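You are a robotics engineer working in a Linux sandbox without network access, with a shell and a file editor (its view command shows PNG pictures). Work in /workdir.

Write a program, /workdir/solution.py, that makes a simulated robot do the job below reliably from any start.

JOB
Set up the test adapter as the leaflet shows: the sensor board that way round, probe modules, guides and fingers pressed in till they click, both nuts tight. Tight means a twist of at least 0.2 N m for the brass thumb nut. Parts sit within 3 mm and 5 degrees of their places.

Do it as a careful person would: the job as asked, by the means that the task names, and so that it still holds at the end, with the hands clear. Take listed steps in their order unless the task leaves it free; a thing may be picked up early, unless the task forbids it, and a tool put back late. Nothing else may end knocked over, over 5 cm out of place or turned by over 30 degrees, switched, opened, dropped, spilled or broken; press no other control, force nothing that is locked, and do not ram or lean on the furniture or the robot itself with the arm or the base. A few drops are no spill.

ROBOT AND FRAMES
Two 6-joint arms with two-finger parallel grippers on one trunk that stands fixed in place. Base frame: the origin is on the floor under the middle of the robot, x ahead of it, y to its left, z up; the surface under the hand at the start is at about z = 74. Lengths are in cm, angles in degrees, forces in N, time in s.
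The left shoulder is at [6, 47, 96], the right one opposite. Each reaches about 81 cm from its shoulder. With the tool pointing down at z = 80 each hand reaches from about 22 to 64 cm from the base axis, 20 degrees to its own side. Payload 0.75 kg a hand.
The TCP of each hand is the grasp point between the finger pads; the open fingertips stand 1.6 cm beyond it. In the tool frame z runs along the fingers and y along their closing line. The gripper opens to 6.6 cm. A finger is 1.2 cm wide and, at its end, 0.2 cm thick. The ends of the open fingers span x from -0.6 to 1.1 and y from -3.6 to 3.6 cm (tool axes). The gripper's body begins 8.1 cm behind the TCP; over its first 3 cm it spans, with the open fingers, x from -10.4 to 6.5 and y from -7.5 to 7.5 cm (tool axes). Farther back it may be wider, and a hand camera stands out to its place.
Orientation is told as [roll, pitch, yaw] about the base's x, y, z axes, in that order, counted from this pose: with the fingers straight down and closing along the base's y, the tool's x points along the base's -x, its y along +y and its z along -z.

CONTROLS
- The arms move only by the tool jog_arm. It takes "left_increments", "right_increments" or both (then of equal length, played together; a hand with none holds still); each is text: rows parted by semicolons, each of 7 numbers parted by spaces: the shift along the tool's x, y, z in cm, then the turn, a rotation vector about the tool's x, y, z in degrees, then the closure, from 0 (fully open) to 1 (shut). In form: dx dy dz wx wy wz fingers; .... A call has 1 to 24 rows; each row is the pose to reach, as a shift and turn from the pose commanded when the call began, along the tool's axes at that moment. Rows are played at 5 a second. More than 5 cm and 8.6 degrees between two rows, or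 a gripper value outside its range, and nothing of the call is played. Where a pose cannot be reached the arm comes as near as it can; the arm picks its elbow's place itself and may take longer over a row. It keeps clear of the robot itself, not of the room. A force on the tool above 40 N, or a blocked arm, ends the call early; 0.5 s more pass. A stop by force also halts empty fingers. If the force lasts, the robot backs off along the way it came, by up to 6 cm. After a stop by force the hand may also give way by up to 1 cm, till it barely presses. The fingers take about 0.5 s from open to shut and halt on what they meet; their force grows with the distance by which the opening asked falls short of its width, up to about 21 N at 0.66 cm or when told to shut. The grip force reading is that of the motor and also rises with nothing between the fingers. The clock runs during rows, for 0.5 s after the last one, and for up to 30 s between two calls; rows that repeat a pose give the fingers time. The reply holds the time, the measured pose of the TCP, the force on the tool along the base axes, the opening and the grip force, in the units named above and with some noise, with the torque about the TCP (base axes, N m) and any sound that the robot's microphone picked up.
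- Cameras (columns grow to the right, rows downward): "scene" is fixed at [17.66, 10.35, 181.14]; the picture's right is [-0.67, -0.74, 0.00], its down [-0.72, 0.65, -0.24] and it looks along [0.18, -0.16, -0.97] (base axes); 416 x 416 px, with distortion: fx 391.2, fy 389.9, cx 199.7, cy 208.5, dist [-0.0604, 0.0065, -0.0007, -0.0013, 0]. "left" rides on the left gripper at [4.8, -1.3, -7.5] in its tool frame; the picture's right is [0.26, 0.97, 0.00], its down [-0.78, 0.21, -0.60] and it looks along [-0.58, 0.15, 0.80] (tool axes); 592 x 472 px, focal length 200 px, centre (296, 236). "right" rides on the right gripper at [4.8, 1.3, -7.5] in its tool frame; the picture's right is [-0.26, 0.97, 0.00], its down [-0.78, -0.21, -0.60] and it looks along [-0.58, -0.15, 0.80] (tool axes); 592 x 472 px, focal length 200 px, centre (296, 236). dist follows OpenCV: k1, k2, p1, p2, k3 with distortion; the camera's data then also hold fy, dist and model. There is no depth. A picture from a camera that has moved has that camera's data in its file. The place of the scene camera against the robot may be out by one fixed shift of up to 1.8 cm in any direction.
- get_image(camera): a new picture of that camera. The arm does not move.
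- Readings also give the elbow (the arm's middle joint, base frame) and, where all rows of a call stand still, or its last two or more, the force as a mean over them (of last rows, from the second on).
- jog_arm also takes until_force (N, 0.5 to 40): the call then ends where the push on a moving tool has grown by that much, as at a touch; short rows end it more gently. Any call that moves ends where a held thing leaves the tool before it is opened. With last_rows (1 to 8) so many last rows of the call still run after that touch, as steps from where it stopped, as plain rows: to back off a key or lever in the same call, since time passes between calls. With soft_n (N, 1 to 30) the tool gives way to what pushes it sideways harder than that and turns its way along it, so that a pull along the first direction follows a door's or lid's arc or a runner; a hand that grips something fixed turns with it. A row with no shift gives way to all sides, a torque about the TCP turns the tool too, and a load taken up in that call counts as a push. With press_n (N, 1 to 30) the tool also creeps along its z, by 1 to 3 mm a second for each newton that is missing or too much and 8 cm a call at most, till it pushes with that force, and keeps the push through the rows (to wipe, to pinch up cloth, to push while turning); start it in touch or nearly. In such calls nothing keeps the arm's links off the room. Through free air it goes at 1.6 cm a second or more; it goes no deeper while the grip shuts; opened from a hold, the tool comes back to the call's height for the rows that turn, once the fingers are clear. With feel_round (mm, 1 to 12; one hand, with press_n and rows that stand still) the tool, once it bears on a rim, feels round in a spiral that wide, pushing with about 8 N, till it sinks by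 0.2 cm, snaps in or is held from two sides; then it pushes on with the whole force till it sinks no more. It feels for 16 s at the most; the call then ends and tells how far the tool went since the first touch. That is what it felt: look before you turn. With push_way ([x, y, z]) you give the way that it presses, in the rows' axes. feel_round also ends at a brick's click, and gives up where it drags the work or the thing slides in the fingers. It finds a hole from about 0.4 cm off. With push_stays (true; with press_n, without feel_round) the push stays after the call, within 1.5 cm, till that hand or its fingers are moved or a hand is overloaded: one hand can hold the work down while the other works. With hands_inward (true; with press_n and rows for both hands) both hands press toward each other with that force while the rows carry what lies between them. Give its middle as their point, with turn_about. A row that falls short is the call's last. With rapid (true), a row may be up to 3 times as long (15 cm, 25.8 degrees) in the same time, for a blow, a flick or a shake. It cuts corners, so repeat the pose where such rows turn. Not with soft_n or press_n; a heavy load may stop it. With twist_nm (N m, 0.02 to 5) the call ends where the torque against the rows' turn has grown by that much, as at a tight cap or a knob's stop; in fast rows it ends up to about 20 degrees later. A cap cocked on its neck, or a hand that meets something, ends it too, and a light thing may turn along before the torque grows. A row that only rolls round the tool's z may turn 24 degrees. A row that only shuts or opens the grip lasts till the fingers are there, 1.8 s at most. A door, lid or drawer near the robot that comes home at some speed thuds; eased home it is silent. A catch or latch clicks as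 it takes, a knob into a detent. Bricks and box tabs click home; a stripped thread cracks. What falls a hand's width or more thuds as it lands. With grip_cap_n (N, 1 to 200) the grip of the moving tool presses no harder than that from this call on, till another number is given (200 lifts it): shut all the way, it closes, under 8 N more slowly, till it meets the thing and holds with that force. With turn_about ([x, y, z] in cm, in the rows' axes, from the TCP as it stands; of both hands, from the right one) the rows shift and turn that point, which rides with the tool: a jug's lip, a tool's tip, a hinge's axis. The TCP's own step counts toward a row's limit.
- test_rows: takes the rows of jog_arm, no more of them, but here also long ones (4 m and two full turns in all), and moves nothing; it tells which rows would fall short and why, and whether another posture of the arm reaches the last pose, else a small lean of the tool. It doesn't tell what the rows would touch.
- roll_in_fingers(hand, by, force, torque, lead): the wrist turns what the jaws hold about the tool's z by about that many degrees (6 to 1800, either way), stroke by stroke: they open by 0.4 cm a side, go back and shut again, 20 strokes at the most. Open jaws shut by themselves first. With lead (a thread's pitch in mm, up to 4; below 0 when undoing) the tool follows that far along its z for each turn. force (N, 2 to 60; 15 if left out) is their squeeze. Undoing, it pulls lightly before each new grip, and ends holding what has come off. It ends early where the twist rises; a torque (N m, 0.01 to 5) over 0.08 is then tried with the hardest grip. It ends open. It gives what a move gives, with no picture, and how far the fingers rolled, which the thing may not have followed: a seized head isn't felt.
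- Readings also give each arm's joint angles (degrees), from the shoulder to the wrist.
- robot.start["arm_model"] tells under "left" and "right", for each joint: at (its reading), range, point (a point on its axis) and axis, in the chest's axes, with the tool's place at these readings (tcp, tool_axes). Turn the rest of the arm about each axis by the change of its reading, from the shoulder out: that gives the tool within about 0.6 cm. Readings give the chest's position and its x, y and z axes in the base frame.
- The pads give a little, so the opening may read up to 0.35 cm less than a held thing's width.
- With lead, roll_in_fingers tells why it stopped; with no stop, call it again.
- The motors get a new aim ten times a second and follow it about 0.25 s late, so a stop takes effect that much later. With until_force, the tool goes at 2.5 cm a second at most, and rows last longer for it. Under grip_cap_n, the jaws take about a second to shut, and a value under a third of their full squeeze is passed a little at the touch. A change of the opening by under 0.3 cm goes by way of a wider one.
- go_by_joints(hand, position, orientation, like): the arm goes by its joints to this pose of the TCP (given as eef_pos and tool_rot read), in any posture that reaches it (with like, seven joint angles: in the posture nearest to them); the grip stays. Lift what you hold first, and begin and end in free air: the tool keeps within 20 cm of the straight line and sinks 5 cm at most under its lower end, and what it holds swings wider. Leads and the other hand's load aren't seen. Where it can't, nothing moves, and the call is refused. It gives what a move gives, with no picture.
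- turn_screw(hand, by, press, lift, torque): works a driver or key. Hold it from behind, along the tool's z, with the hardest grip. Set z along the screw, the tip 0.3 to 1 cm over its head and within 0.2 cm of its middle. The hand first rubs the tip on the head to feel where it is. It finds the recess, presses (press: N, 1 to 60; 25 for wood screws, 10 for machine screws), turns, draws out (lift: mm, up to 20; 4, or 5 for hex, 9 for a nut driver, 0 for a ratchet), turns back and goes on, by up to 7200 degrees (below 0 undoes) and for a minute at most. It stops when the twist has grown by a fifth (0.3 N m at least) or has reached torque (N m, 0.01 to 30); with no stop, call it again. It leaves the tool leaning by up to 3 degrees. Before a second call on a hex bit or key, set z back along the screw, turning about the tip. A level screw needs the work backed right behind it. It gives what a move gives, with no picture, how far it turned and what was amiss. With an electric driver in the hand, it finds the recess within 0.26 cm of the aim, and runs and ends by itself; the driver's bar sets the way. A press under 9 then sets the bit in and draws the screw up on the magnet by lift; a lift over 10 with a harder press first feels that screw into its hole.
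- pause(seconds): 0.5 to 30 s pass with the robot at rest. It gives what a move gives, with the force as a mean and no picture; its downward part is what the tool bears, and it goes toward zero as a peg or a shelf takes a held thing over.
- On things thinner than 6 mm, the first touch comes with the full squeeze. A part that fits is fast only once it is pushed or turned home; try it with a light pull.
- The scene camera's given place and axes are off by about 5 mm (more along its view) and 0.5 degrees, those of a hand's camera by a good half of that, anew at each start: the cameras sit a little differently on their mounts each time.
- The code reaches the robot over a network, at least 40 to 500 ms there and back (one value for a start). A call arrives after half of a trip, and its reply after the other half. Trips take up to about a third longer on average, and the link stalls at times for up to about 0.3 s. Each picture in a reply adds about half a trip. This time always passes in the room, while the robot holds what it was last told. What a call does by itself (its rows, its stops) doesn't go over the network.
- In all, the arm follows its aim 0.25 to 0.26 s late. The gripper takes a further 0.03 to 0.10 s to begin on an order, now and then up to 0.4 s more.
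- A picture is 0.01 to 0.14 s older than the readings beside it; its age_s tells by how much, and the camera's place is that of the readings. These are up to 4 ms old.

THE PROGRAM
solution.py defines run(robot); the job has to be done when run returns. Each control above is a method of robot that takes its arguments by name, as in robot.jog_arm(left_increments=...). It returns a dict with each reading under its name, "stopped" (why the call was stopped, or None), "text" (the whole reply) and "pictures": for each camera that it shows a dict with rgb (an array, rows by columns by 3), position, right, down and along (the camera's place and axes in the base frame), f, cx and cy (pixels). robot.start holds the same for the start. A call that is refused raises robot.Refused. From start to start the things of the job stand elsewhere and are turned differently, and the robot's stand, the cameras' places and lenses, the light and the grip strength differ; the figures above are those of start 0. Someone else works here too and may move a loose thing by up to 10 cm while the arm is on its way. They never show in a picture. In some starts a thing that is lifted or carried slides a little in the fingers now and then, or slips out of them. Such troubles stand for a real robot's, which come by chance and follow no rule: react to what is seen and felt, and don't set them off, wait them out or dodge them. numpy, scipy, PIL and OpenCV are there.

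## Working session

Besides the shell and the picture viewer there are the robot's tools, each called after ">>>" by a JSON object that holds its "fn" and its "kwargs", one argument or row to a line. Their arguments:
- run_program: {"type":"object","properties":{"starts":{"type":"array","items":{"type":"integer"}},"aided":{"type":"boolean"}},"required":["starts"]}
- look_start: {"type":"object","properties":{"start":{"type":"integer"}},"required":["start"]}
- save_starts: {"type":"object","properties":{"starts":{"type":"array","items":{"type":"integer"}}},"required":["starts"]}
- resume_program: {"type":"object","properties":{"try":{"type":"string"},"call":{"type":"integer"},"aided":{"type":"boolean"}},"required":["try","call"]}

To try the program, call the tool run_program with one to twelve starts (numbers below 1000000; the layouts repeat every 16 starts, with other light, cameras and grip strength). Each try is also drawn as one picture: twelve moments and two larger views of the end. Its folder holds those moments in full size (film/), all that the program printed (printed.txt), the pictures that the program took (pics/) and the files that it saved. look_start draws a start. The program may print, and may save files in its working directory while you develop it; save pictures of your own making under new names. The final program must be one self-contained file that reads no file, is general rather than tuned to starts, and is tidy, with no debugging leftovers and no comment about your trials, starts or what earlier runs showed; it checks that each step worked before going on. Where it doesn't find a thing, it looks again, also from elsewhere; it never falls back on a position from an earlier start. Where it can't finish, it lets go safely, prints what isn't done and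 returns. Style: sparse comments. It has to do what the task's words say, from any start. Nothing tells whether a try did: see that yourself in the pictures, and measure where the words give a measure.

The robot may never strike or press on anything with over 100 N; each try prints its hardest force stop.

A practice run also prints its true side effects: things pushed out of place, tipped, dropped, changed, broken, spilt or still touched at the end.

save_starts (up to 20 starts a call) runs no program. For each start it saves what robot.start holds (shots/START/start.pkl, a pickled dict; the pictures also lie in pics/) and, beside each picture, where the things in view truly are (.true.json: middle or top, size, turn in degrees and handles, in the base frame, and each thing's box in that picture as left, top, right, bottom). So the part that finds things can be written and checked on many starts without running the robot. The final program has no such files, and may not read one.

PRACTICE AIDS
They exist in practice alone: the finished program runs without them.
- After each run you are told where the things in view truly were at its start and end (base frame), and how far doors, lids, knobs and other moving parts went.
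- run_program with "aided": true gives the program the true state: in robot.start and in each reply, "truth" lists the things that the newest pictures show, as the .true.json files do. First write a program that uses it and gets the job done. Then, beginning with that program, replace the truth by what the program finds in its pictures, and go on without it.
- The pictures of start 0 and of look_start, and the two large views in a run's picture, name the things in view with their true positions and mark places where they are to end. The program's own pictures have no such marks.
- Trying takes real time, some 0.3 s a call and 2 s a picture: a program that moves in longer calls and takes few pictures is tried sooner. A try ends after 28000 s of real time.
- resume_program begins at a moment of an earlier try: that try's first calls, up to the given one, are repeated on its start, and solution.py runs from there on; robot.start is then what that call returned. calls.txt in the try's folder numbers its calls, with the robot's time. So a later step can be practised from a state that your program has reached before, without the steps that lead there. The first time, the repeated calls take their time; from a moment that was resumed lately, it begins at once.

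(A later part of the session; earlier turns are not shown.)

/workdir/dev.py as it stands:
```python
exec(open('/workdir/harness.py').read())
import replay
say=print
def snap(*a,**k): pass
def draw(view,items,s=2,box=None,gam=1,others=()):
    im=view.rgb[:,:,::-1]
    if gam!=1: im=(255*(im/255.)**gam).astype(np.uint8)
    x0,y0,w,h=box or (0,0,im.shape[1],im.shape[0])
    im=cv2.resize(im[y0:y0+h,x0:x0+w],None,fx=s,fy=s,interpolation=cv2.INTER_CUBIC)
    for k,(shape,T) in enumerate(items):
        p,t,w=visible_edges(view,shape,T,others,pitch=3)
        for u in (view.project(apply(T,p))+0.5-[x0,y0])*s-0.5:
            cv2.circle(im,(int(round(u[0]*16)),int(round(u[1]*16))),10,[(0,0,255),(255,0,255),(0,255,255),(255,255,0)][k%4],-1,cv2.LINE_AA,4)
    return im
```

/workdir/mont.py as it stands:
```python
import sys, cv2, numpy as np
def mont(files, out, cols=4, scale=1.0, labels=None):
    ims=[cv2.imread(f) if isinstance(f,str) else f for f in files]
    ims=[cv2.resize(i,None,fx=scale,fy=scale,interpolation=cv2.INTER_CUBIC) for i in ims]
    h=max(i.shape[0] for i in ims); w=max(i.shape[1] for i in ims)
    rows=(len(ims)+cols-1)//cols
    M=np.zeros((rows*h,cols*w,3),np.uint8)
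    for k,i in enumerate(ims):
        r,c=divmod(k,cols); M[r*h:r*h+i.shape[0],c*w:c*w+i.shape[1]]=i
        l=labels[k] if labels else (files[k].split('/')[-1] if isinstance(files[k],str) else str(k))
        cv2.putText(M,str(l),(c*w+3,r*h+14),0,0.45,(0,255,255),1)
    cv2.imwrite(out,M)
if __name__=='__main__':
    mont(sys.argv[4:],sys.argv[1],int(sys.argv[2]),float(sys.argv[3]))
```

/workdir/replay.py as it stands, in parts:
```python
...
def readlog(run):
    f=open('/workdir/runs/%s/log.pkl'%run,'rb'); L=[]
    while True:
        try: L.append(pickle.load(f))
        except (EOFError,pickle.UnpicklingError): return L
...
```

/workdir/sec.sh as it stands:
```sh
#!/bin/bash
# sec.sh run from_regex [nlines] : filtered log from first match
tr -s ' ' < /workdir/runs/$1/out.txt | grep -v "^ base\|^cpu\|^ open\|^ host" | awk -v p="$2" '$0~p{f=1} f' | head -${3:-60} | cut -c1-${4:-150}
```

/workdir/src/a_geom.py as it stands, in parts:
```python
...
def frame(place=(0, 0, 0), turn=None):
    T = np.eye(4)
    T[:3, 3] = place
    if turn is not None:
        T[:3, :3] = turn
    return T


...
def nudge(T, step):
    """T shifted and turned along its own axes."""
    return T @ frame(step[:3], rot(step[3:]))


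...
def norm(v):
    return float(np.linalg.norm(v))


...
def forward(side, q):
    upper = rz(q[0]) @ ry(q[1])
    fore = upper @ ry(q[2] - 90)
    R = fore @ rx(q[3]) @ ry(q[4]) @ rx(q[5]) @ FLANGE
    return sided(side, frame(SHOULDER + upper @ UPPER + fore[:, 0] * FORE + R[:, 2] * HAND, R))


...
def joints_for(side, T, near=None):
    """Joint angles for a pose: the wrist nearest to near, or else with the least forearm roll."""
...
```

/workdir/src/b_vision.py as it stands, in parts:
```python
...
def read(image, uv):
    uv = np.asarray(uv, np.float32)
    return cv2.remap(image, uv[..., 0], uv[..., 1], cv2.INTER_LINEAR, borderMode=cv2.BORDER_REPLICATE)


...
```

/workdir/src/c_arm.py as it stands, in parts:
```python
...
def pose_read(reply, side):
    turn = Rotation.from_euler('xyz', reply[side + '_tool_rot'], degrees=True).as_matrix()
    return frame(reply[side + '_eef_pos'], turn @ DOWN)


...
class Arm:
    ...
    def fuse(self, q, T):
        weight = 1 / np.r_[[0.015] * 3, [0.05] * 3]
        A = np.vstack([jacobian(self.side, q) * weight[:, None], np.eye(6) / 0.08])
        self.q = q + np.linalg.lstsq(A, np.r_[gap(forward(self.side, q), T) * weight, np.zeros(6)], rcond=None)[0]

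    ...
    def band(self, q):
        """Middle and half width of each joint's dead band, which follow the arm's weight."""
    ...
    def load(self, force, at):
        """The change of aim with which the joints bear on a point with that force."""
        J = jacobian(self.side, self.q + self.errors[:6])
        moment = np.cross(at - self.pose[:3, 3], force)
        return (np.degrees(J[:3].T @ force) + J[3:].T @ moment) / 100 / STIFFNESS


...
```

```bash
cd /workdir; ./sec.sh 035_start0 "===== short sleeve" 110 170
```

```text
===== short sleeve [ 0. -9.5 0. ] attempt 0 call 212
plan short sleeve direct 0.63 ('right', 0, 19)
go right [ 44.21 -11.48 80.33] floor 81.0 least 1.00 wanted 0.90 12
sight short sleeve share 0.51 n 22 tint 1.00 [ 0.16 0.09 0.01 -0. 0. -0. ]
grip 1.65 of 1.64 [ 0.02 -0.02 0.01 -0.01 0.09 -0.3 ]
 held 0.69 0.76 n 27 [-0.04 0.01 -0.16 0.01 0.38 -0. ] 1.65
go right [ 59.21 -13.23 88.76] floor 81.0 least 1.21 wanted 1.00 12
 held 0.70 0.74 n 27 [-0.04 0.01 -0.17 0.02 0.71 -0.01] 1.65
land 0 (0, 0) miss [-0. 0.01] z 0.66 -0.8 [-0.02 0.16 -0. ]
 held 0.61 0.64 n 24 [-0.04 0.01 -0.17 0.02 1.34 -0.01] 1.65
 seen [ 0.02 -0.01 0.65] lean 0.8
land 1 (0, 0) miss [0.3 0.19] z 0.25 9.8 [ 0.32 -1.01 -0.16]
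 held 0.61 0.69 n 24 [-0.02 0.01 -0.17 0.01 2.82 -0. ] 1.65
 seen [0.08 0.32 0.2 ] lean 0.6
land 2 (0, 0) miss [ 0.11 -0.2 ] z 0.22 8.8 [-0.34 -0.93 -0.19]
 held 0.67 0.74 n 26 [-0.03 0.01 -0.17 0.02 3.49 -0.01] 1.65
 seen [ 0.18 -0.11 0.23] lean 0.4
land 3 (-0.1, 0) miss [-0.15 -0.02] z -0.36 3.5 [ 0.11 -0.51 0.02]
 held 0.67 0.72 n 26 [-0.02 0.01 -0.17 0.01 3.61 -0.01] 1.64
 seen [-0.21 -0.15 -0.38] lean 0.4
 lower 6.44 [-0.14 -0.14 6.83 0.51 -0.85 -0.17] [2.1, 2.3, 2.7]
 lower 4.85 [-0.15 -0.11 5.1 0.33 -0.62 -0.08] [-1.3, -1.4, 3.7]
 lower 3.27 [-0.15 -0.1 3.62 0.45 -0.65 -0.21] [-1.2, -1.8, 2.8]
 lower 1.68 [-0.09 -0.08 2. 0.36 -0.47 -0.11] [-7.0, -5.1, 2.0]
 lower 0.10 [-0.14 -0.1 0.43 0.6 -0.63 -0.06] [-3.2, -3.0, 3.4]
examine ['0.58', '0.60', '0.52', '0.52', '0.27', '0.16', '0.13', '0.26', '0.41', '0.41', '0.45', '0.50', '0.51'] 15 [-0.03 -0.04 -0.01 -0.04 -1.04 0. ] []
CHECKPOINT s6 call 241 t 378.3
===== short sleeve [0. 9.5 0. ] attempt 0 call 241
plan short sleeve direct 0.77 ('left', 0, 27)
go right [ 24. -56. 100.] floor 81.0 least 0.98 wanted 0.90 23
go left [50.3 2.89 80.38] floor 81.0 least 1.00 wanted 0.90 26
sight short sleeve share 0.59 n 26 tint 1.00 [ 0.08 0.05 0.01 -0. 0.01 0. ]
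 reland [ 0.24 0.07 0.2 -0.14 -0.43 0.13]
grip 1.75 of 1.64 [ 0.03 -0.54 0.44 -0.5 -0.66 -0.3 ]
 held 0.32 0.69 n 29 [-0.98 0. 0.01 0.03 25.98 -0.01] 1.75
go left [57.97 6.52 87.99] floor 83.5 least 1.11 wanted 1.00 10
 held 0.74 0.81 n 31 [-0.99 0. 0.02 0.03 26.54 -0.03] 1.75
land 0 (0, 0) miss [-0.28 -0.08] z 0.08 3.4 [-0.06 0.79 -0.11]
 held 0.70 0.72 n 30 [-0.99 0. 0. 0.02 26.54 -0.02] 1.75
 seen [-0.24 0.13 0.16] lean 0.8
land 1 (0, 0) miss [ 0.13 -0.16] z 0.05 8.2 [-0.21 -0.47 -0.4 ]
 held 0.81 0.79 n 34 [-0.99 -0. 0.01 0.01 26.82 -0. ] 1.75
 seen [ 0.01 -0.21 0.07] lean 0.3
land 2 (0, 0) miss [0.02 0. ] z 0.06 6.6 [-0.1 -0.32 -0.18]
 held 0.76 0.80 n 33 [-0.98 0. 0. 0.02 26.53 -0.02] 1.75
 seen [-0. -0.02 0.06] lean 0.6
land 3 (-0.1, 0) miss [-0.06 0.03] z -0.04 9.3 [-0.27 -0.28 -0.1 ]
 held 0.69 0.70 n 30 [-0.98 0. -0. 0.02 26.23 -0.01] 1.75
 seen [-0.15 0.11 0.01] lean 0.7
land 4 (0.1, 0) miss [ 0.09 -0.09] z 0.08 6.8 [-0.03 -0.59 -0.48]
 held 0.77 0.76 n 33 [-1. -0. 0.01 0.01 26.71 -0.01] 1.75
 seen [ 0.07 -0.21 0.07] lean 0.1
land 5 (0, 0.1) miss [-0. 0.03] z -0.00 7.5 [-0.25 -0.41 -0.06]
 held 0.79 0.79 n 34 [-0.98 0. 0. 0.02 26.46 -0.02] 1.75
 seen [0.12 0.07 0.06] lean 0.7
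land 6 (0, -0.1) miss [-0.06 0. ] z 0.03 5.6 [-0.29 -0.37 -0.56]
 held 0.75 0.73 n 32 [-0.99 0. 0.01 0.01 26.53 -0.01] 1.75
 seen [-0.09 -0.03 0.07] lean 0.4
land 7 (-0.2, 0) miss [-0.05 0.01] z -0.08 9.5 [-0.49 -0.04 -0.17]
 held 0.66 0.70 n 28 [-0.99 0. -0. 0.01 26.2 -0.01] 1.75
 seen [-0.18 0.15 -0.01] lean 0.6
land 8 (0.2, 0) miss [ 0.02 -0.01] z 0.07 6.0 [-0.01 -0.42 -0.3 ]
 held 0.78 0.78 n 33 [-1. -0. 0.01 -0. 26.58 0. ] 1.75
 seen [ 0.14 -0.16 0.08] lean 0.1
land 9 (0, 0.2) miss [-0.01 -0.04] z 0.01 6.9 [-0.18 -0.34 -0.14]
 held 0.76 0.77 n 32 [-0.99 -0. 0.01 0.02 26.63 -0.01] 1.75
 seen [0.1 0.11 0.06] lean 0.3
land 10 (0, -0.2) miss [-0. 0.02] z 0.01 10.1 [ 0.1 -0.18 -0.4 ]
 held 0.73 0.76 n 31 [-0.99 0. 0. 0.01 26.6 -0.01] 1.75
 seen [-0.15 -0.16 0.07] lean 0.3
HALT the short sleeve does not go into its hole
===== short sleeve [0. 9.5 0. ] attempt 1 call 287
 held 0.71 0.80 n 31 [-0.98 0. 0.01 0.03 26.67 -0.03] 1.75
go left [45.7 6. 77.89] floor 81.0 least 0.90 wanted 0.84 9
 held 0.72 0.78 n 31 [-0.99 0. 0.01 0.02 26.68 -0.02] 1.75
put [-0.06 0.18 0.05 0.09 0.02 0.05] [-3.1, 3.9, 3.9]
plan short sleeve direct 0.77 ('left', 0, 27)
go left [46.56 4.92 80.38] floor 81.0 least 1.00 wanted 0.90 20
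sight short sleeve share 0.35 n 16 tint 1.00 [-0.62 -0.44 -0. -0. 0. 0.01]
 reland [ 0.22 -0.1 0.28 -0.17 -0.39 -0.05]
grip 1.75 of 1.64 [ 0.1 -0.09 0.18 -0.82 -0.14 0.64]
 held 0.32 0.50 n 23 [-0.98 -0. -0.68 -0.01 4.66 0. ] 1.75
go left [58.46 6.14 87.86] floor 81.0 least 1.07 wanted 1.00 9
 held 0.36 0.60 n 23 [-0.64 0. 0.06 -0. 18.44 0. ] 1.75
land 0 (0, 0) miss [-0.13 -0.13] z 0.23 3.1 [-0.02 0.18 -0.3 ]
 held 0.62 0.82 n 32 [-0.72 -0. 0.43 0.02 28.93 -0.01] 1.75
 seen [-0.08 -0.14 0.06] lean 10.6
land 1 (0, 0) miss [ 0.21 -0.42] z 0.03 9.1 [-0.46 0.07 -0.87]
 held 0.79 0.88 n 27 [-0.64 -0. 0.5 0. 30.85 -0. ] 1.75
 seen [-0.02 -0.46 0.02] lean 2.0
land 2 (0, 0) miss [0.07 0.14] z -0.01 6.5 [-0.12 -0.6 -0.02]
 held 0.72 0.88 n 36 [-0.61 -0. 0.48 0.01 29.82 -0. ] 1.75
 seen [-0. 0.12 -0.03] lean 1.7
land 3 (-0.1, 0) miss [-0.03 0.06] z -0.11 7.3 [ 0.06 -0.06 -0.17]
 held 0.73 0.72 n 30 [-0.62 -0. 0.47 -0. 29.82 0. ] 1.75
 seen [-0.05 0.11 -0.05] lean 0.2
land 4 (0.1, 0) miss [0.05 0.09] z 0.01 6.7 [ 0.09 -0.53 0.22]
 held 0.81 0.81 n 33 [-0.61 -0. 0.48 -0. 29.91 0. ] 1.75
 seen [ 0.17 -0.02 0.03] lean 0.5
land 5 (0, 0.1) miss [ 0.03 -0.04] z -0.02 6.4 [-0.05 -0.74 0.02]
 held 0.82 0.80 n 34 [-0.61 -0. 0.48 -0. 29.91 0. ] 1.75
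 seen [ 0.02 0.06 -0.01] lean 0.7
land 6 (0, -0.1) miss [ 0.03 -0.1 ] z -0.01 6.9 [ 0.01 -0.49 -0.09]
 held 0.82 0.82 n 34 [-0.61 0. 0.48 -0.01 29.9 0.01] 1.75
 seen [-0.1 -0.15 0.01] lean 0.5
land 7 (-0.2, 0) miss [-0.06 0.02] z -0.18 6.7 [ 0.25 -0.3 -0.39]
 held 0.74 0.73 n 30 [-0.62 0. 0.47 -0.01 29.94 0.01] 1.75
 seen [-0.22 0.2 -0.13] lean 0.4
land 8 (0.2, 0) miss [0.12 0.17] z 0.03 3.8 [-0.21 -0.54 0.48]
 held 0.83 0.83 n 34 [-0.61 -0. 0.48 -0. 29.95 0.01] 1.75
```

```bash
cd /workdir; ls runs/035_start0/s | awk 'NR>45 && NR<100' | tr '\n' ' '; cat crops.py
```

```text
045_held.jpg 046_held.jpg 047_held.jpg 048_examine.jpg 049_sight.jpg 050_held.jpg 051_held.jpg 052_held.jpg 053_held.jpg 054_held.jpg 055_held.jpg 056_examine.jpg 057_sight.jpg 058_held.jpg 059_held.jpg 060_held.jpg 061_held.jpg 062_held.jpg 063_held.jpg 064_held.jpg 065_held.jpg 066_held.jpg 067_held.jpg 068_held.jpg 069_held.jpg 070_held.jpg 071_held.jpg 072_held.jpg 073_sight.jpg 074_held.jpg 075_held.jpg 076_held.jpg 077_held.jpg 078_held.jpg 079_held.jpg 080_held.jpg 081_held.jpg 082_held.jpg 083_held.jpg 084_held.jpg 085_held.jpg 086_held.jpg 087_held.jpg 088_held.jpg 089_sight.jpg 090_spot.jpg 091_sight.jpg 092_held.jpg 093_held.jpg 094_sight.jpg 095_held.jpg 096_held.jpg 097_held.jpg 098_held.jpg import sys,cv2,glob
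from mont import mont
out,cols,x,y,w,h,s=sys.argv[1],int(sys.argv[2]),*map(int,sys.argv[3:7]),float(sys.argv[7])
fs=sys.argv[8:]
mont([cv2.imread(f)[y:y+h,x:x+w] for f in fs],out,cols,s,[f.split('/')[-1][:-4] for f in fs])
```

```bash
cd /workdir; d=runs/035_start0/s; python3 crops.py v/a.png 3 330 300 600 500 0.9 $d/057* $d/058* $d/060* $d/073* $d/074* $d/078*
```

```text
(no output)
```

View /workdir/v/a.png

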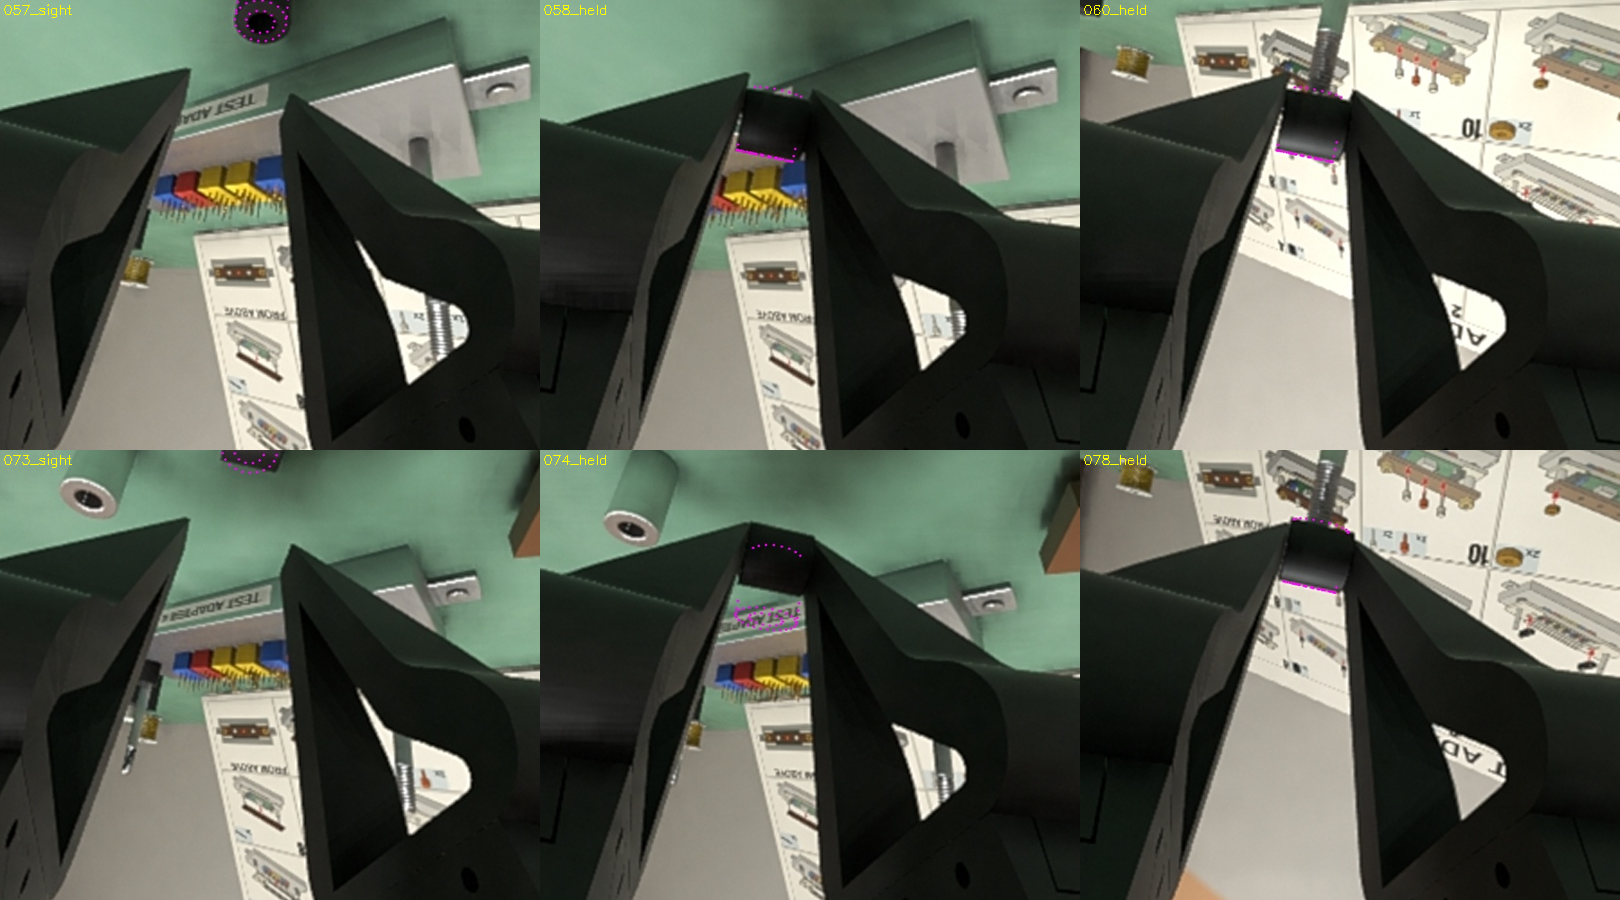

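```bash
cd /workdir; cat replay.py; cat > t26.py <<'E'
exec(open('dev.py').read())
run,a,b,side=sys.argv[1],int(sys.argv[2]),int(sys.argv[3]),sys.argv[4]
L=replay.readlog(run)
for n in range(a,b):
    name,kw,r=L[n]
    if 'refused' in r: continue
    rows=kw.get(side+'_increments','')
    R=np.array([[float(v) for v in x.split()] for x in rows.split(';')]) if rows else None
    print(n,name,len(R) if rows else '',r[side+'_eef_pos'],r[side+'_ft_force'],r[side+'_width'],np.delete(r[side+'_joint angles'],2), '' if R is None else R[-1])
E
python3 t26.py 035_start0 241 256 left
```

```text
import pickle,os,sys
def readlog(run):
    f=open('/workdir/runs/%s/log.pkl'%run,'rb'); L=[]
    while True:
        try: L.append(pickle.load(f))
        except (EOFError,pickle.UnpicklingError): return L
class Done(BaseException): pass
class Fake:
    class Refused(Exception): pass
    def __init__(s,run): s.L=readlog(run); s.start=s.L[0][2]; s.k=0
    def __getattr__(s,name):
        def call(**kw):
            s.k+=1
            if s.k>=len(s.L): raise Done()
            n,k,r=s.L[s.k]; assert n==name,(s.k,n,name)
            if 'refused' in r: raise s.Refused(r['refused'])
            return r
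        return callTraceback (most recent call last):
  File "/workdir/t26.py", line 9, in <module>
    print(n,name,len(R) if rows else '',r[side+'_eef_pos'],r[side+'_ft_force'],r[side+'_width'],np.delete(r[side+'_joint angles'],2), '' if R is None else R[-1])
                                        ~^^^^^^^^^^^^^^^^^
KeyError: 'left_eef_pos'
```

```bash
cd /workdir; sed -i "s/if 'refused' in r: continue/if side+'_eef_pos' not in r: print(n,name); continue/" t26.py; python3 t26.py 035_start0 243 256 left
```

```text
243 jog_arm  [24.12, 56.37, 100.43] [-1.0, 0.3, -0.8] 2.8 [-26.1 -32.9 130.8  -1.3  76.5   0.5] 
244 jog_arm 14 [37.53, 28.41, 91.19] [-4.7, 2.7, 0.8] 2.8 [ 30.5   4.8 113.7   0.1  56.4  -1.1] [  1.33 -31.83   8.2    7.69  -0.63  57.75   0.57]
245 jog_arm 13 [49.43, 2.4, 80.26] [-7.2, 7.7, 2.7] 2.8 [45.4 48.4 68.2  1.8 36.6 -2.8] [-22.39 -15.96  13.35   4.75 -21.43  14.86   0.57]
246 get_image
247 jog_arm 12 [49.5, 2.38, 76.07] [-5.8, 7.0, 3.7] 2.8 [45.4 53.3 67.3  2.  33.1 -3.3] [ 1.89  0.32  3.64 -0.18  0.2   0.12  0.57]
248 jog_arm 5 [49.71, 1.7, 78.21] [1.1, -0.7, -4.8] 2.8 [45.7 51.6 66.3  1.9 34.6 -2.8] [-2.86 -0.51 -3.22  0.35 -2.74  0.03  0.57]
249 jog_arm 8 [49.61, 2.89, 75.84] [-1.2, 2.0, 4.7] 2.8 [45.  53.1 68.   2.1 32.9 -3.5] [ 3.93  0.6   3.3  -0.32  3.9  -0.12  0.57]
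250 jog_arm 4 [49.72, 2.98, 75.82] [-3.6, 4.6, 5.4] 1.75 [44.9 53.1 67.9  1.9 33.1 -3.4] [0. 0. 0. 0. 0. 0. 1.]
251 jog_arm 6 [49.99, 2.8, 79.79] [4.9, -4.5, -4.4] 1.75 [44.9 49.1 67.7  1.5 36.4 -3. ] [-3.53  0.34 -5.18 -0.22 -2.67 -0.08  1.  ]
252 get_image
253 jog_arm 11 [57.1, 5.63, 87.75] [-6.2, 5.0, 3.3] 1.75 [ 39.8  40.4  79.8 -20.    7.7  22.9] [ -5.23   7.37  -4.22  -6.68 -24.77  -9.05   1.  ]
254 get_image
255 jog_arm 5 [57.15, 5.32, 87.91] [-4.4, 4.1, 2.5] 1.75 [ 40.   40.6  79.6 -22.6   7.2  25.4] [-0.11 -0.55  0.09  0.35 -0.61  0.29  1.  ]
```

```bash
cd /workdir; cat > aims.py <<'E'
exec(open('dev.py').read())
def aims(run):
    L=replay.readlog(run); out=[]; cmd={}; 
    class A: pass
    for n,(name,kw,r) in enumerate(L):
        for side in('left','right'):
            if side+'_eef_pos' not in r: continue
            a=A(); a.side=side; Arm.fuse(a,np.delete(r[side+'_joint angles'],2).astype(float),pose_read(r,side)); q=a.q
            if name=='go_by_joints' and kw['hand']==side:
                cmd[side]=frame(kw['position'],Rotation.from_euler('xyz',kw['orientation'],degrees=True).as_matrix()@DOWN)
                out.append((n,side,'gbj',q,joints_for(side,cmd[side],q)[None],r))
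            elif name=='jog_arm' and side+'_increments' in kw and side in cmd:
                R=np.array([[float(v) for v in x.split()] for x in kw[side+'_increments'].split(';')])
                Q=[];near=q
                for row in R[::-1]:
                    near=joints_for(side,nudge(cmd[side],row[:6]),near); Q.append(near)
                cmd[side]=nudge(cmd[side],R[-1,:6])
                out.append((n,side,'stop' if r['stopped'] else 'jog',q,np.array(Q[::-1]),{k:v for k,v in r.items() if k!='pictures'}))
                if r['stopped'] or 'out of reach' in r['text']: del cmd[side]
    return out
if __name__=='__main__':
    for run in sys.argv[1:]:
        pickle.dump(aims(run),open('runs/%s/aims.pkl'%run,'wb'))
E
python3 aims.py 035_start0 035_start1 035_start2 035_start3
cat > t27.py <<'E'
import pickle,numpy as np,sys
np.set_printoptions(precision=2,suppress=True,linewidth=190)
A=pickle.load(open('runs/%s/aims.pkl'%sys.argv[1],'rb'))
last={}
for n,side,k,q,Q,r in A:
    if int(sys.argv[2])<=n<int(sys.argv[3]): print(n,side[0],k,len(Q),'dq',q-last.get(side,q),'aim-q',Q[-1]-q)
    last[side]=q
E
python3 t27.py 035_start0 0 60 | grep " l "; python3 t27.py 035_start0 241 262
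```

```text
1 l gbj 1 dq [0. 0. 0. 0. 0. 0.] aim-q [-0.01 -1.05 -0.43 -0.09  0.   -0.  ]
2 l jog 21 dq [-81.05 -60.37  68.24  -0.34 -13.7  -55.8 ] aim-q [-0.03  0.33 -0.98  0.13 -0.31  0.  ]
3 l jog 4 dq [ 0.37  0.71 -0.31  0.14 -0.12  0.43] aim-q [-0.15 -0.24 -0.76  0.28 -0.25 -0.16]
8 l jog 24 dq [  70.71   87.62 -102.99   -3.66    5.97   15.87] aim-q [ 0.3  -0.27 -1.11 -0.26 -0.25  0.22]
10 l jog 12 dq [  8.54  11.49 -12.72 -25.62  -5.66  42.63] aim-q [ 0.08  0.83 -3.52 -0.35  0.69 -0.81]
12 l jog 13 dq [-10.79  -8.06  13.6   26.14  -6.95 -54.63] aim-q [-0.05 -1.82 -1.51  0.31  0.55 -0.56]
13 l jog 12 dq [-10.64  -5.52  14.99  26.45  -5.59 -55.65] aim-q [-0.15 -2.37  0.04  0.29 -0.18 -0.01]
15 l jog 24 dq [-58.4  -85.62  87.63 -24.57  11.92  53.84] aim-q [ 0.01 -0.64 -0.19 -0.2   0.2   0.34]
26 l jog 1 dq [-0.13 -0.21  0.22 -0.05  0.2  -0.02] aim-q [ 0.14 -0.43 -0.41 -0.15  0.    0.36]
28 l jog 23 dq [ 70.87  75.41 -72.44  -0.14  -3.44   0.86] aim-q [ 0.17 -0.33 -1.22 -0.03  0.12 -0.07]
31 l jog 23 dq [-69.72 -75.25  71.52   0.19   3.51  -0.84] aim-q [ 0.02 -0.76 -0.72  0.15  0.05  0.23]
242 l jog 1 dq [-0.18 -0.37 -0.4  -0.02  0.15 -0.09] aim-q [ 0.21 -0.39 -0.33  0.17 -0.1   0.32]
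243 r jog 23 dq [-58.39 -80.47  67.34  -2.93  31.09   4.55] aim-q [-0.03 -0.45 -0.1   0.    0.27  0.32]
244 l jog 14 dq [ 56.65  37.71 -17.12   1.37 -20.07  -1.6 ] aim-q [ 0.22 -0.07 -1.32  0.14 -0.15  0.07]
245 l jog 13 dq [ 14.94  43.58 -45.53   1.7  -19.76  -1.7 ] aim-q [ 0.07  0.18 -2.04 -0.3   0.45  0.23]
247 l jog 12 dq [-0.04  4.85 -0.88  0.2  -3.47 -0.52] aim-q [-0.16 -0.2  -1.44 -0.45 -0.08  0.3 ]
248 l jog 5 dq [ 0.3  -1.62 -0.97 -0.07  1.44  0.53] aim-q [-0.03 -2.08 -1.35 -0.08  0.14 -0.07]
249 l jog 8 dq [-0.71  1.47  1.68  0.17 -1.67 -0.73] aim-q [ 0.17 -0.12 -0.95 -0.48  0.19  0.43]
250 l jog 4 dq [-0.1   0.07 -0.14 -0.18  0.16  0.14] aim-q [ 0.27 -0.19 -0.81 -0.31  0.03  0.3 ]
251 l jog 6 dq [-0.01 -4.04 -0.16 -0.42  3.37  0.41] aim-q [-0.01 -2.07 -1.15 -0.03  0.41 -0.06]
253 l jog 11 dq [ -5.06  -8.7   12.12 -21.5  -28.72  25.88] aim-q [-0.18 -0.14 -1.36 -0.39 -0.3   0.31]
255 l jog 5 dq [ 0.22  0.18 -0.26 -2.62 -0.53  2.48] aim-q [ 0.09 -0.12 -1.21 -0.44 -0.39  0.48]
256 l jog 7 dq [-0.29  1.15  1.68 -6.38 -2.02  6.62] aim-q [-0.13 -0.24 -0.47 -3.01 -0.43  2.95]
258 l jog 5 dq [ 0.1  -0.41 -2.22  8.51  1.64 -8.48] aim-q [ 0.27 -2.24 -0.88 -3.58 -0.05  3.63]
259 l jog 10 dq [ -0.12   1.06   1.96 -16.29  -3.22  16.21] aim-q [-0.14  0.31 -0.57 -2.91  0.14  2.93]
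261 l jog 5 dq [  0.12  -1.39  -0.69  11.3    1.79 -11.4 ] aim-q [ 0.24 -2.12 -1.39 -0.55  0.67  0.75]
```

```bash
cd /workdir; cat > t28.py <<'E'
exec(open('dev.py').read())
class A: pass
rows=[]
for ri,run in enumerate(['035_start0','035_start1','035_start2','035_start3']):
    D=pickle.load(open('runs/%s/aims.pkl'%run,'rb')); last={}; lastaim={}
    for n,side,k,q,Q,r in D:
        if side in last and k=='jog' and len(Q)>2:
            a=A(); a.side=side; mid,half=Arm.band(a,q)
            dq=q-last[side]; P=np.vstack([lastaim[side],Q]); st=np.diff(P,axis=0)
            mono=(np.sign(st)*np.sign(dq)>=-0)|(np.abs(st)<0.01)
            travel=norm(forward(side,q)[:3,3]-forward(side,last[side])[:3,3]); up=forward(side,q)[2,3]-forward(side,last[side])[2,3]
            rows.append((ri,side=='left',n,travel,up,r[side+'_ft_force'][2],dq,Q[-1]-q-mid-0.95*half*np.sign(dq),mono.all(0),q))
        last[side]=q; lastaim[side]=Q[-1]
pickle.dump(rows,open('v/rows.pkl','wb'))
for title,sel in (('rise',lambda x:x[3]<5 and x[4]>0.5),('land',lambda x:x[3]<5 and x[4]<-0.5 and x[5]<5),('long',lambda x:x[3]>8)):
  print(title)
  for j in range(6):
    for s in(-1,1):
        out=''
        for ri in range(4):
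          for left in (0,1):
            v=np.array([x[7][j] for x in rows if x[0]==ri and x[1]==left and sel(x) and x[6][j]*s>0.2 and x[8][j] and (j in(0,1,2) or abs(x[9][4])>18)])
            out+='  %5.2f/%4.2f(%3d)'%(np.median(v),1.48*np.median(abs(v-np.median(v))),len(v)) if len(v)>4 else ' '*17
        print(j,'%2d'%s,out)
E
python3 t28.py
```

```text
rise
0 -1    0.05/0.09( 15)                    0.01/0.02(  7)                    0.20/0.29( 12)                    0.02/0.15(  9)                 
0  1    0.08/0.06( 38)  -0.00/0.06( 25)   0.08/0.09( 42)                    0.11/0.12( 30)  -0.02/0.07( 13)   0.07/0.08( 40)                 
1 -1   -0.20/0.17( 72)  -0.03/0.17( 66)  -0.09/0.15( 47)                   -0.10/0.24( 70)  -0.09/0.16( 21)   0.00/0.24( 53)  -0.13/0.16( 14)
1  1   -0.45/0.26(  9)                   -0.12/0.27( 15)                   -0.04/0.20(  8)  -0.23/0.27( 13)  -0.03/0.42( 21)                 
2 -1    0.08/0.22( 57)  -0.51/0.53( 41)   0.05/0.40( 45)                   -0.02/0.55( 42)  -0.25/0.58( 28)   0.01/0.48( 56)   0.15/0.39(  7)
2  1    0.09/0.27( 18)  -0.35/0.12(  8)  -0.18/0.28(  7)                   -0.16/0.32( 12)  -0.16/0.20(  6)  -0.07/0.62( 14)  -0.16/0.18(  6)
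3 -1    0.24/0.26( 29)  -0.05/0.34(  7)  -0.33/0.31( 10)                   -0.04/0.51( 31)                   -0.09/0.09( 12)   0.29/0.04(  5)
3  1    0.13/0.24( 32)  -0.06/0.25( 19)  -0.16/0.17( 34)                   -0.25/0.27( 21)   0.01/0.21( 18)   0.00/0.29( 31)                 
4 -1   -0.19/0.20(  6)                                                                                                                       
4  1    0.05/0.30( 59)   0.10/0.27( 37)  -0.02/0.37( 41)                   -0.03/0.38( 69)   0.08/0.34( 29)   0.01/0.34( 63)  -0.14/0.46( 13)
5 -1   -0.11/0.24( 26)   0.09/0.34( 21)   0.07/0.21( 39)                    0.36/0.22( 16)   0.22/0.27( 11)   0.16/0.48( 30)                 
5  1   -0.12/0.23( 41)   0.21/0.16(  9)   0.04/0.33(  7)                    0.12/0.51( 44)   0.05/0.30(  7)  -0.01/0.32( 21)  -0.19/0.17(  6)
land
0 -1    0.03/0.07( 40)  -0.05/0.05( 12)   0.06/0.04( 43)                    0.05/0.09( 30)  -0.01/0.05( 17)   0.01/0.07( 47)   0.05/0.07(  5)
0  1    0.11/0.12(  5)                    0.04/0.03(  6)                    0.07/0.09( 10)                   -0.00/0.08(  6)                 
1 -1   -0.06/0.14( 23)                    0.08/0.24( 20)                    0.16/0.16( 14)   0.59/0.12( 15)   0.21/0.35( 29)   0.24/0.42(  6)
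1  1   -0.15/0.16( 43)   0.07/0.31( 22)   0.07/0.20( 47)                   -0.03/0.28( 55)  -0.02/0.05( 11)   0.03/0.22( 37)  -0.08/0.14( 13)
2 -1    0.23/0.25(  8)  -0.71/1.14(  5)   0.11/0.24(  7)                    0.00/0.44(  9)                    0.40/0.41( 12)                 
2  1    0.04/0.37( 64)  -0.46/0.47( 16)  -0.14/0.32( 52)                   -0.11/0.38( 48)   0.12/0.41( 25)   0.03/0.46( 55)  -0.33/0.33( 17)
3 -1   -0.06/0.14( 16)   0.06/0.16( 14)  -0.08/0.24( 44)                   -0.02/0.24( 12)   0.08/0.19( 14)   0.11/0.23( 27)   0.03/0.12(  8)
3  1    0.15/0.18( 35)  -0.19/0.23(  6)   0.16/0.25(  8)                   -0.16/0.40( 30)                    0.17/0.11( 10)   0.14/0.17(  8)
4 -1    0.01/0.29( 68)   0.12/0.42( 21)   0.03/0.38( 52)                   -0.15/0.41( 59)  -0.07/0.23( 23)  -0.20/0.38( 54)  -0.00/0.28( 20)
4  1                                                                                                                                         
5 -1   -0.08/0.23( 45)   0.13/0.15( 10)   0.19/0.16( 11)                    0.09/0.35( 29)   0.21/0.21( 10)  -0.04/0.19( 22)  -0.04/0.40(  6)
5  1    0.01/0.37( 16)   0.27/0.30( 13)   0.14/0.26( 44)                    0.19/0.42( 13)                    0.00/0.21( 20)                 
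long
0 -1    0.08/0.16( 17)  -0.02/0.25( 11)   0.18/0.09( 11)  -0.00/0.06(  7)   0.09/0.24( 19)  -0.09/0.16( 10)   0.05/0.14( 10)   0.07/0.14( 10)
0  1    0.01/0.10( 10)  -0.07/0.08(  8)   0.05/0.03(  6)                    0.03/0.12( 14)   0.07/0.05(  6)   0.00/0.13( 13)  -0.05/0.19(  8)
1 -1    0.00/0.09(  8)  -0.18/0.22(  7)  -0.19/0.25(  9)                   -0.29/0.57( 11)  -0.10/0.20(  5)  -0.01/0.18(  9)  -0.20/0.36(  6)
1  1                     0.01/0.32(  7)  -0.11/0.19(  5)                   -0.03/0.17(  8)  -0.23/0.18(  5)   0.15/0.27(  8)   0.11/0.35(  5)
2 -1                     0.04/0.38(  5)   0.07/0.03(  7)                                                     -0.24/0.40(  9)                 
2  1    0.02/0.16(  9)                    0.08/0.12(  8)                   -0.05/0.23( 10)                   -0.19/0.25(  8)                 
3 -1    0.20/0.28( 12)   0.14/0.31( 10)  -0.09/0.24( 10)                    0.07/0.25( 15)                    0.05/0.21(  9)  -0.08/0.35(  9)
3  1    0.05/0.21( 17)   0.01/0.13(  8)  -0.23/0.14( 15)                   -0.33/0.45( 14)   0.01/0.13( 11)  -0.01/0.15( 20)   0.02/0.16( 10)
4 -1    0.16/0.20( 16)   0.22/0.41( 10)   0.03/0.07( 11)   0.09/0.20(  5)   0.09/0.15( 20)   0.15/0.22(  8)   0.31/0.28( 14)   0.05/0.38(  9)
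4  1    0.03/0.21( 13)   0.09/0.26( 10)  -0.03/0.14( 15)                    0.17/0.26( 15)  -0.14/0.21( 10)   0.01/0.32( 16)  -0.04/0.29(  7)
5 -1    0.02/0.24( 22)  -0.09/0.32( 10)   0.23/0.18( 12)                    0.43/0.25( 20)   0.19/0.27( 10)  -0.05/0.26( 14)   0.25/0.25(  8)
5  1   -0.09/0.41( 10)  -0.10/0.49(  9)  -0.10/0.24( 14)                   -0.05/0.50( 10)  -0.15/0.50(  5)  -0.06/0.35( 11)   0.19/0.49(  7)
```

```bash
cd /workdir; cat > t29.py <<'E'
exec(open('dev.py').read())
class A: pass
run=sys.argv[1]
D=pickle.load(open('runs/%s/aims.pkl'%run,'rb')); last={}; lean={}
for n,side,k,q,Q,r in D:
    if side in last:
        a=A(); a.side=side; mid,half=Arm.band(a,q); dq=q-last[side]
        lean[side]=np.where(abs(dq)>.2,np.sign(dq),lean.get(side,np.zeros(6)))
        res=Q[-1]-q-mid-.95*half*lean[side]
        if int(sys.argv[2])<=n<int(sys.argv[3]) and side==sys.argv[4] and r[side+'_ft_force'][2]<5.5 and (len(Q)>4 or k=='gbj'):
            g=gap(forward(side,q),forward(side,q+res))
            print(n,k,len(Q),'%5.1f'%(forward(side,q)[2,3]-forward(side,last[side])[2,3]),'res',g,'%.0f'%q[2])
    last[side]=q
E
python3 t29.py 035_start3 0 330 right | tr -s ' ' | awk 'NR%2==0'
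```

```text
16 jog 22 -7.8 res [ 0. 0.11 0.18 0.25 -0.04 0.04] 68
20 jog 14 -1.2 res [-0. 0.01 0.14 0.27 -0.21 0.21] 61
24 jog 16 0.5 res [-0.05 0.12 0.17 0.06 0.1 0.1 ] 73
32 jog 16 -8.1 res [ 0.16 -0.27 -0.1 -0.19 0.02 -0.26] 107
35 jog 10 -4.0 res [-0.04 0.03 -0.01 -0.12 0.3 0.12] 54
39 jog 19 2.8 res [ 0.41 -0.02 0.13 0.2 -0.21 -0.32] 56
41 jog 18 -3.0 res [-0.1 0.03 0.12 0.08 0.21 -0.07] 43
46 jog 5 0.9 res [ 0.23 0.37 2.33 1.2 -1.36 0.11] 38
57 jog 6 3.3 res [ 0.11 0.13 0.16 0.28 -0.04 -0.19] 49
62 jog 12 -3.9 res [-0.14 -0.17 -0.13 -0.09 0.09 -0.39] 140
64 jog 7 -1.4 res [-0.12 -0.07 -0.13 -0.17 0.06 0.22] 141
68 jog 22 0.2 res [0. 0.1 0.2 0.34 0.16 0.18] 41
73 jog 5 0.7 res [-0.14 0.38 0.22 0.27 -0.21 0.56] 42
85 jog 6 3.2 res [-0.18 0.04 0.19 0.4 -0.02 0.1 ] 45
90 jog 11 -4.0 res [-0.05 0.08 -0.04 -0. 0.29 0.29] 113
92 jog 6 -1.6 res [ 0.13 0. 0.06 0.15 -0.18 -0.12] 113
96 jog 19 -0.1 res [ 0.05 0.27 0.25 0.38 -0.29 0.25] 37
102 jog 9 -1.8 res [-0.23 -0.45 -2.3 -1.18 1.41 -0.25] 38
116 jog 16 -0.4 res [ 0.07 -0.19 0.14 0.11 -0.04 -0.29] 117
119 jog 5 1.0 res [-0.06 0.13 0.14 -0.05 -0.01 0.04] 117
122 jog 6 3.6 res [ 0.48 0.2 0.4 0.36 -0.6 -0.1 ] 117
126 jog 5 0.1 res [ 0.19 0.1 0.33 0.42 -0.68 0.06] 38
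129 jog 5 0.5 res [-0.13 0.11 0.16 0.36 -0.24 0.08] 37
136 jog 5 1.0 res [ 0.21 -0.12 0.26 0.22 -0.25 0.03] 33
143 jog 5 1.3 res [-0.01 0.17 0.13 0.21 -0.23 0.32] 36
146 jog 5 1.6 res [-0.25 0.26 -0.28 -0.25 0.17 0.21] 36
158 jog 6 3.5 res [ 0.06 0.07 0.21 0.14 -0.32 0.06] 41
163 jog 12 -4.0 res [-0.11 0.08 0. 0.09 0.19 0.17] 123
165 jog 6 -1.1 res [-0.04 -0.03 -0.14 0.07 0.2 -0.07] 124
169 jog 21 0.7 res [ 0.08 -0.06 -0.19 0.01 -0.09 0.01] 36
174 jog 5 1.0 res [ 0.05 -0. 0.23 0.43 0.07 -0.09] 33
177 jog 5 1.2 res [-0.02 0.17 0.12 0.09 -0.38 0.07] 31
184 jog 5 1.3 res [-0.27 -0.32 -1.98 -1.15 1.38 -0.06] 32
187 jog 5 1.4 res [-0.1 0.07 0.11 0.14 -0.16 0.29] 31
194 jog 5 1.3 res [ 0.07 0.22 0.3 0.33 -0.09 0.29] 34
197 jog 5 0.4 res [-0.18 0.03 0.18 -0.12 -0.08 0.13] 33
200 jog 5 0.6 res [-0.3 -0.11 -1.87 -0.87 1.4 0.14] 35
208 jog 6 -1.0 res [ 0.07 -0.1 0.19 0.17 -0.1 0.04] 36
217 jog 5 0.8 res [ 0.13 0.11 0.15 0.45 -0.34 -0.14] 41
223 jog 19 -9.5 res [ 0.13 -0.02 -0.82 -0.47 0.57 -0.08] 104
227 jog 6 3.6 res [-0.07 -0.03 0.13 -0.04 -0.27 0.14] 106
231 jog 12 -4.1 res [-0. 0.06 -0.03 0.34 -0.18 0.23] 101
235 jog 18 1.0 res [ 0.14 0.25 0.03 0.31 -0.05 0.18] 38
240 jog 5 0.1 res [-0.16 0.18 0.24 0.06 0.07 0.07] 37
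247 jog 5 1.2 res [ 0.09 0.05 0.19 0.24 -0.06 0.11] 35
250 jog 5 1.5 res [ 0.12 0.02 0.11 0.18 -0.22 0.09] 34
253 jog 5 1.9 res [-0.09 0.11 -0.31 -0.23 0.03 0.42] 30
257 jog 7 -0.6 res [-0.12 -0.01 -0.77 -0.35 0.28 0.12] 38
264 jog 6 -0.9 res [-0.05 -0.03 -0.1 0.06 -0.05 0.1 ] 37
271 jog 7 -1.2 res [ 0.03 0.11 -0.1 0.16 0.04 0.07] 34
274 jog 8 -1.4 res [-0.03 -0.07 -0.09 -0.2 0.09 -0.17] 25
287 jog 23 -0.6 res [ 0.33 0.17 -0.39 -0.04 0.48 -0.12] 129
290 jog 5 1.3 res [ 0.01 -0.12 -0.02 -0.17 0.03 0.26] 128
293 jog 6 3.6 res [-0.05 -0.05 -0.04 -0.18 -0.03 -0.06] 128
296 jog 12 -7.7 res [ 0.21 -0.14 0.13 -0.03 -0.27 0.18] 35
299 jog 6 -1.1 res [ 0.15 -0.07 -0.03 -0.02 -0.04 -0.03] 36
302 jog 7 -1.1 res [-0.12 -0.04 -0.32 -0.13 0.32 0.03] 38
305 jog 6 -1.0 res [ 0.07 -0.01 -0.13 -0.04 -0.18 0.11] 35
312 jog 7 -1.3 res [-0.05 -0.08 0.16 -0.18 -0.08 -0.26] 31
315 jog 7 -1.1 res [-0.08 0.1 -0. 0.19 -0.09 0.07] 30
328 jog 14 -3.2 res [-0.05 0.14 -1.19 -0.77 0.77 0. ] 89
```

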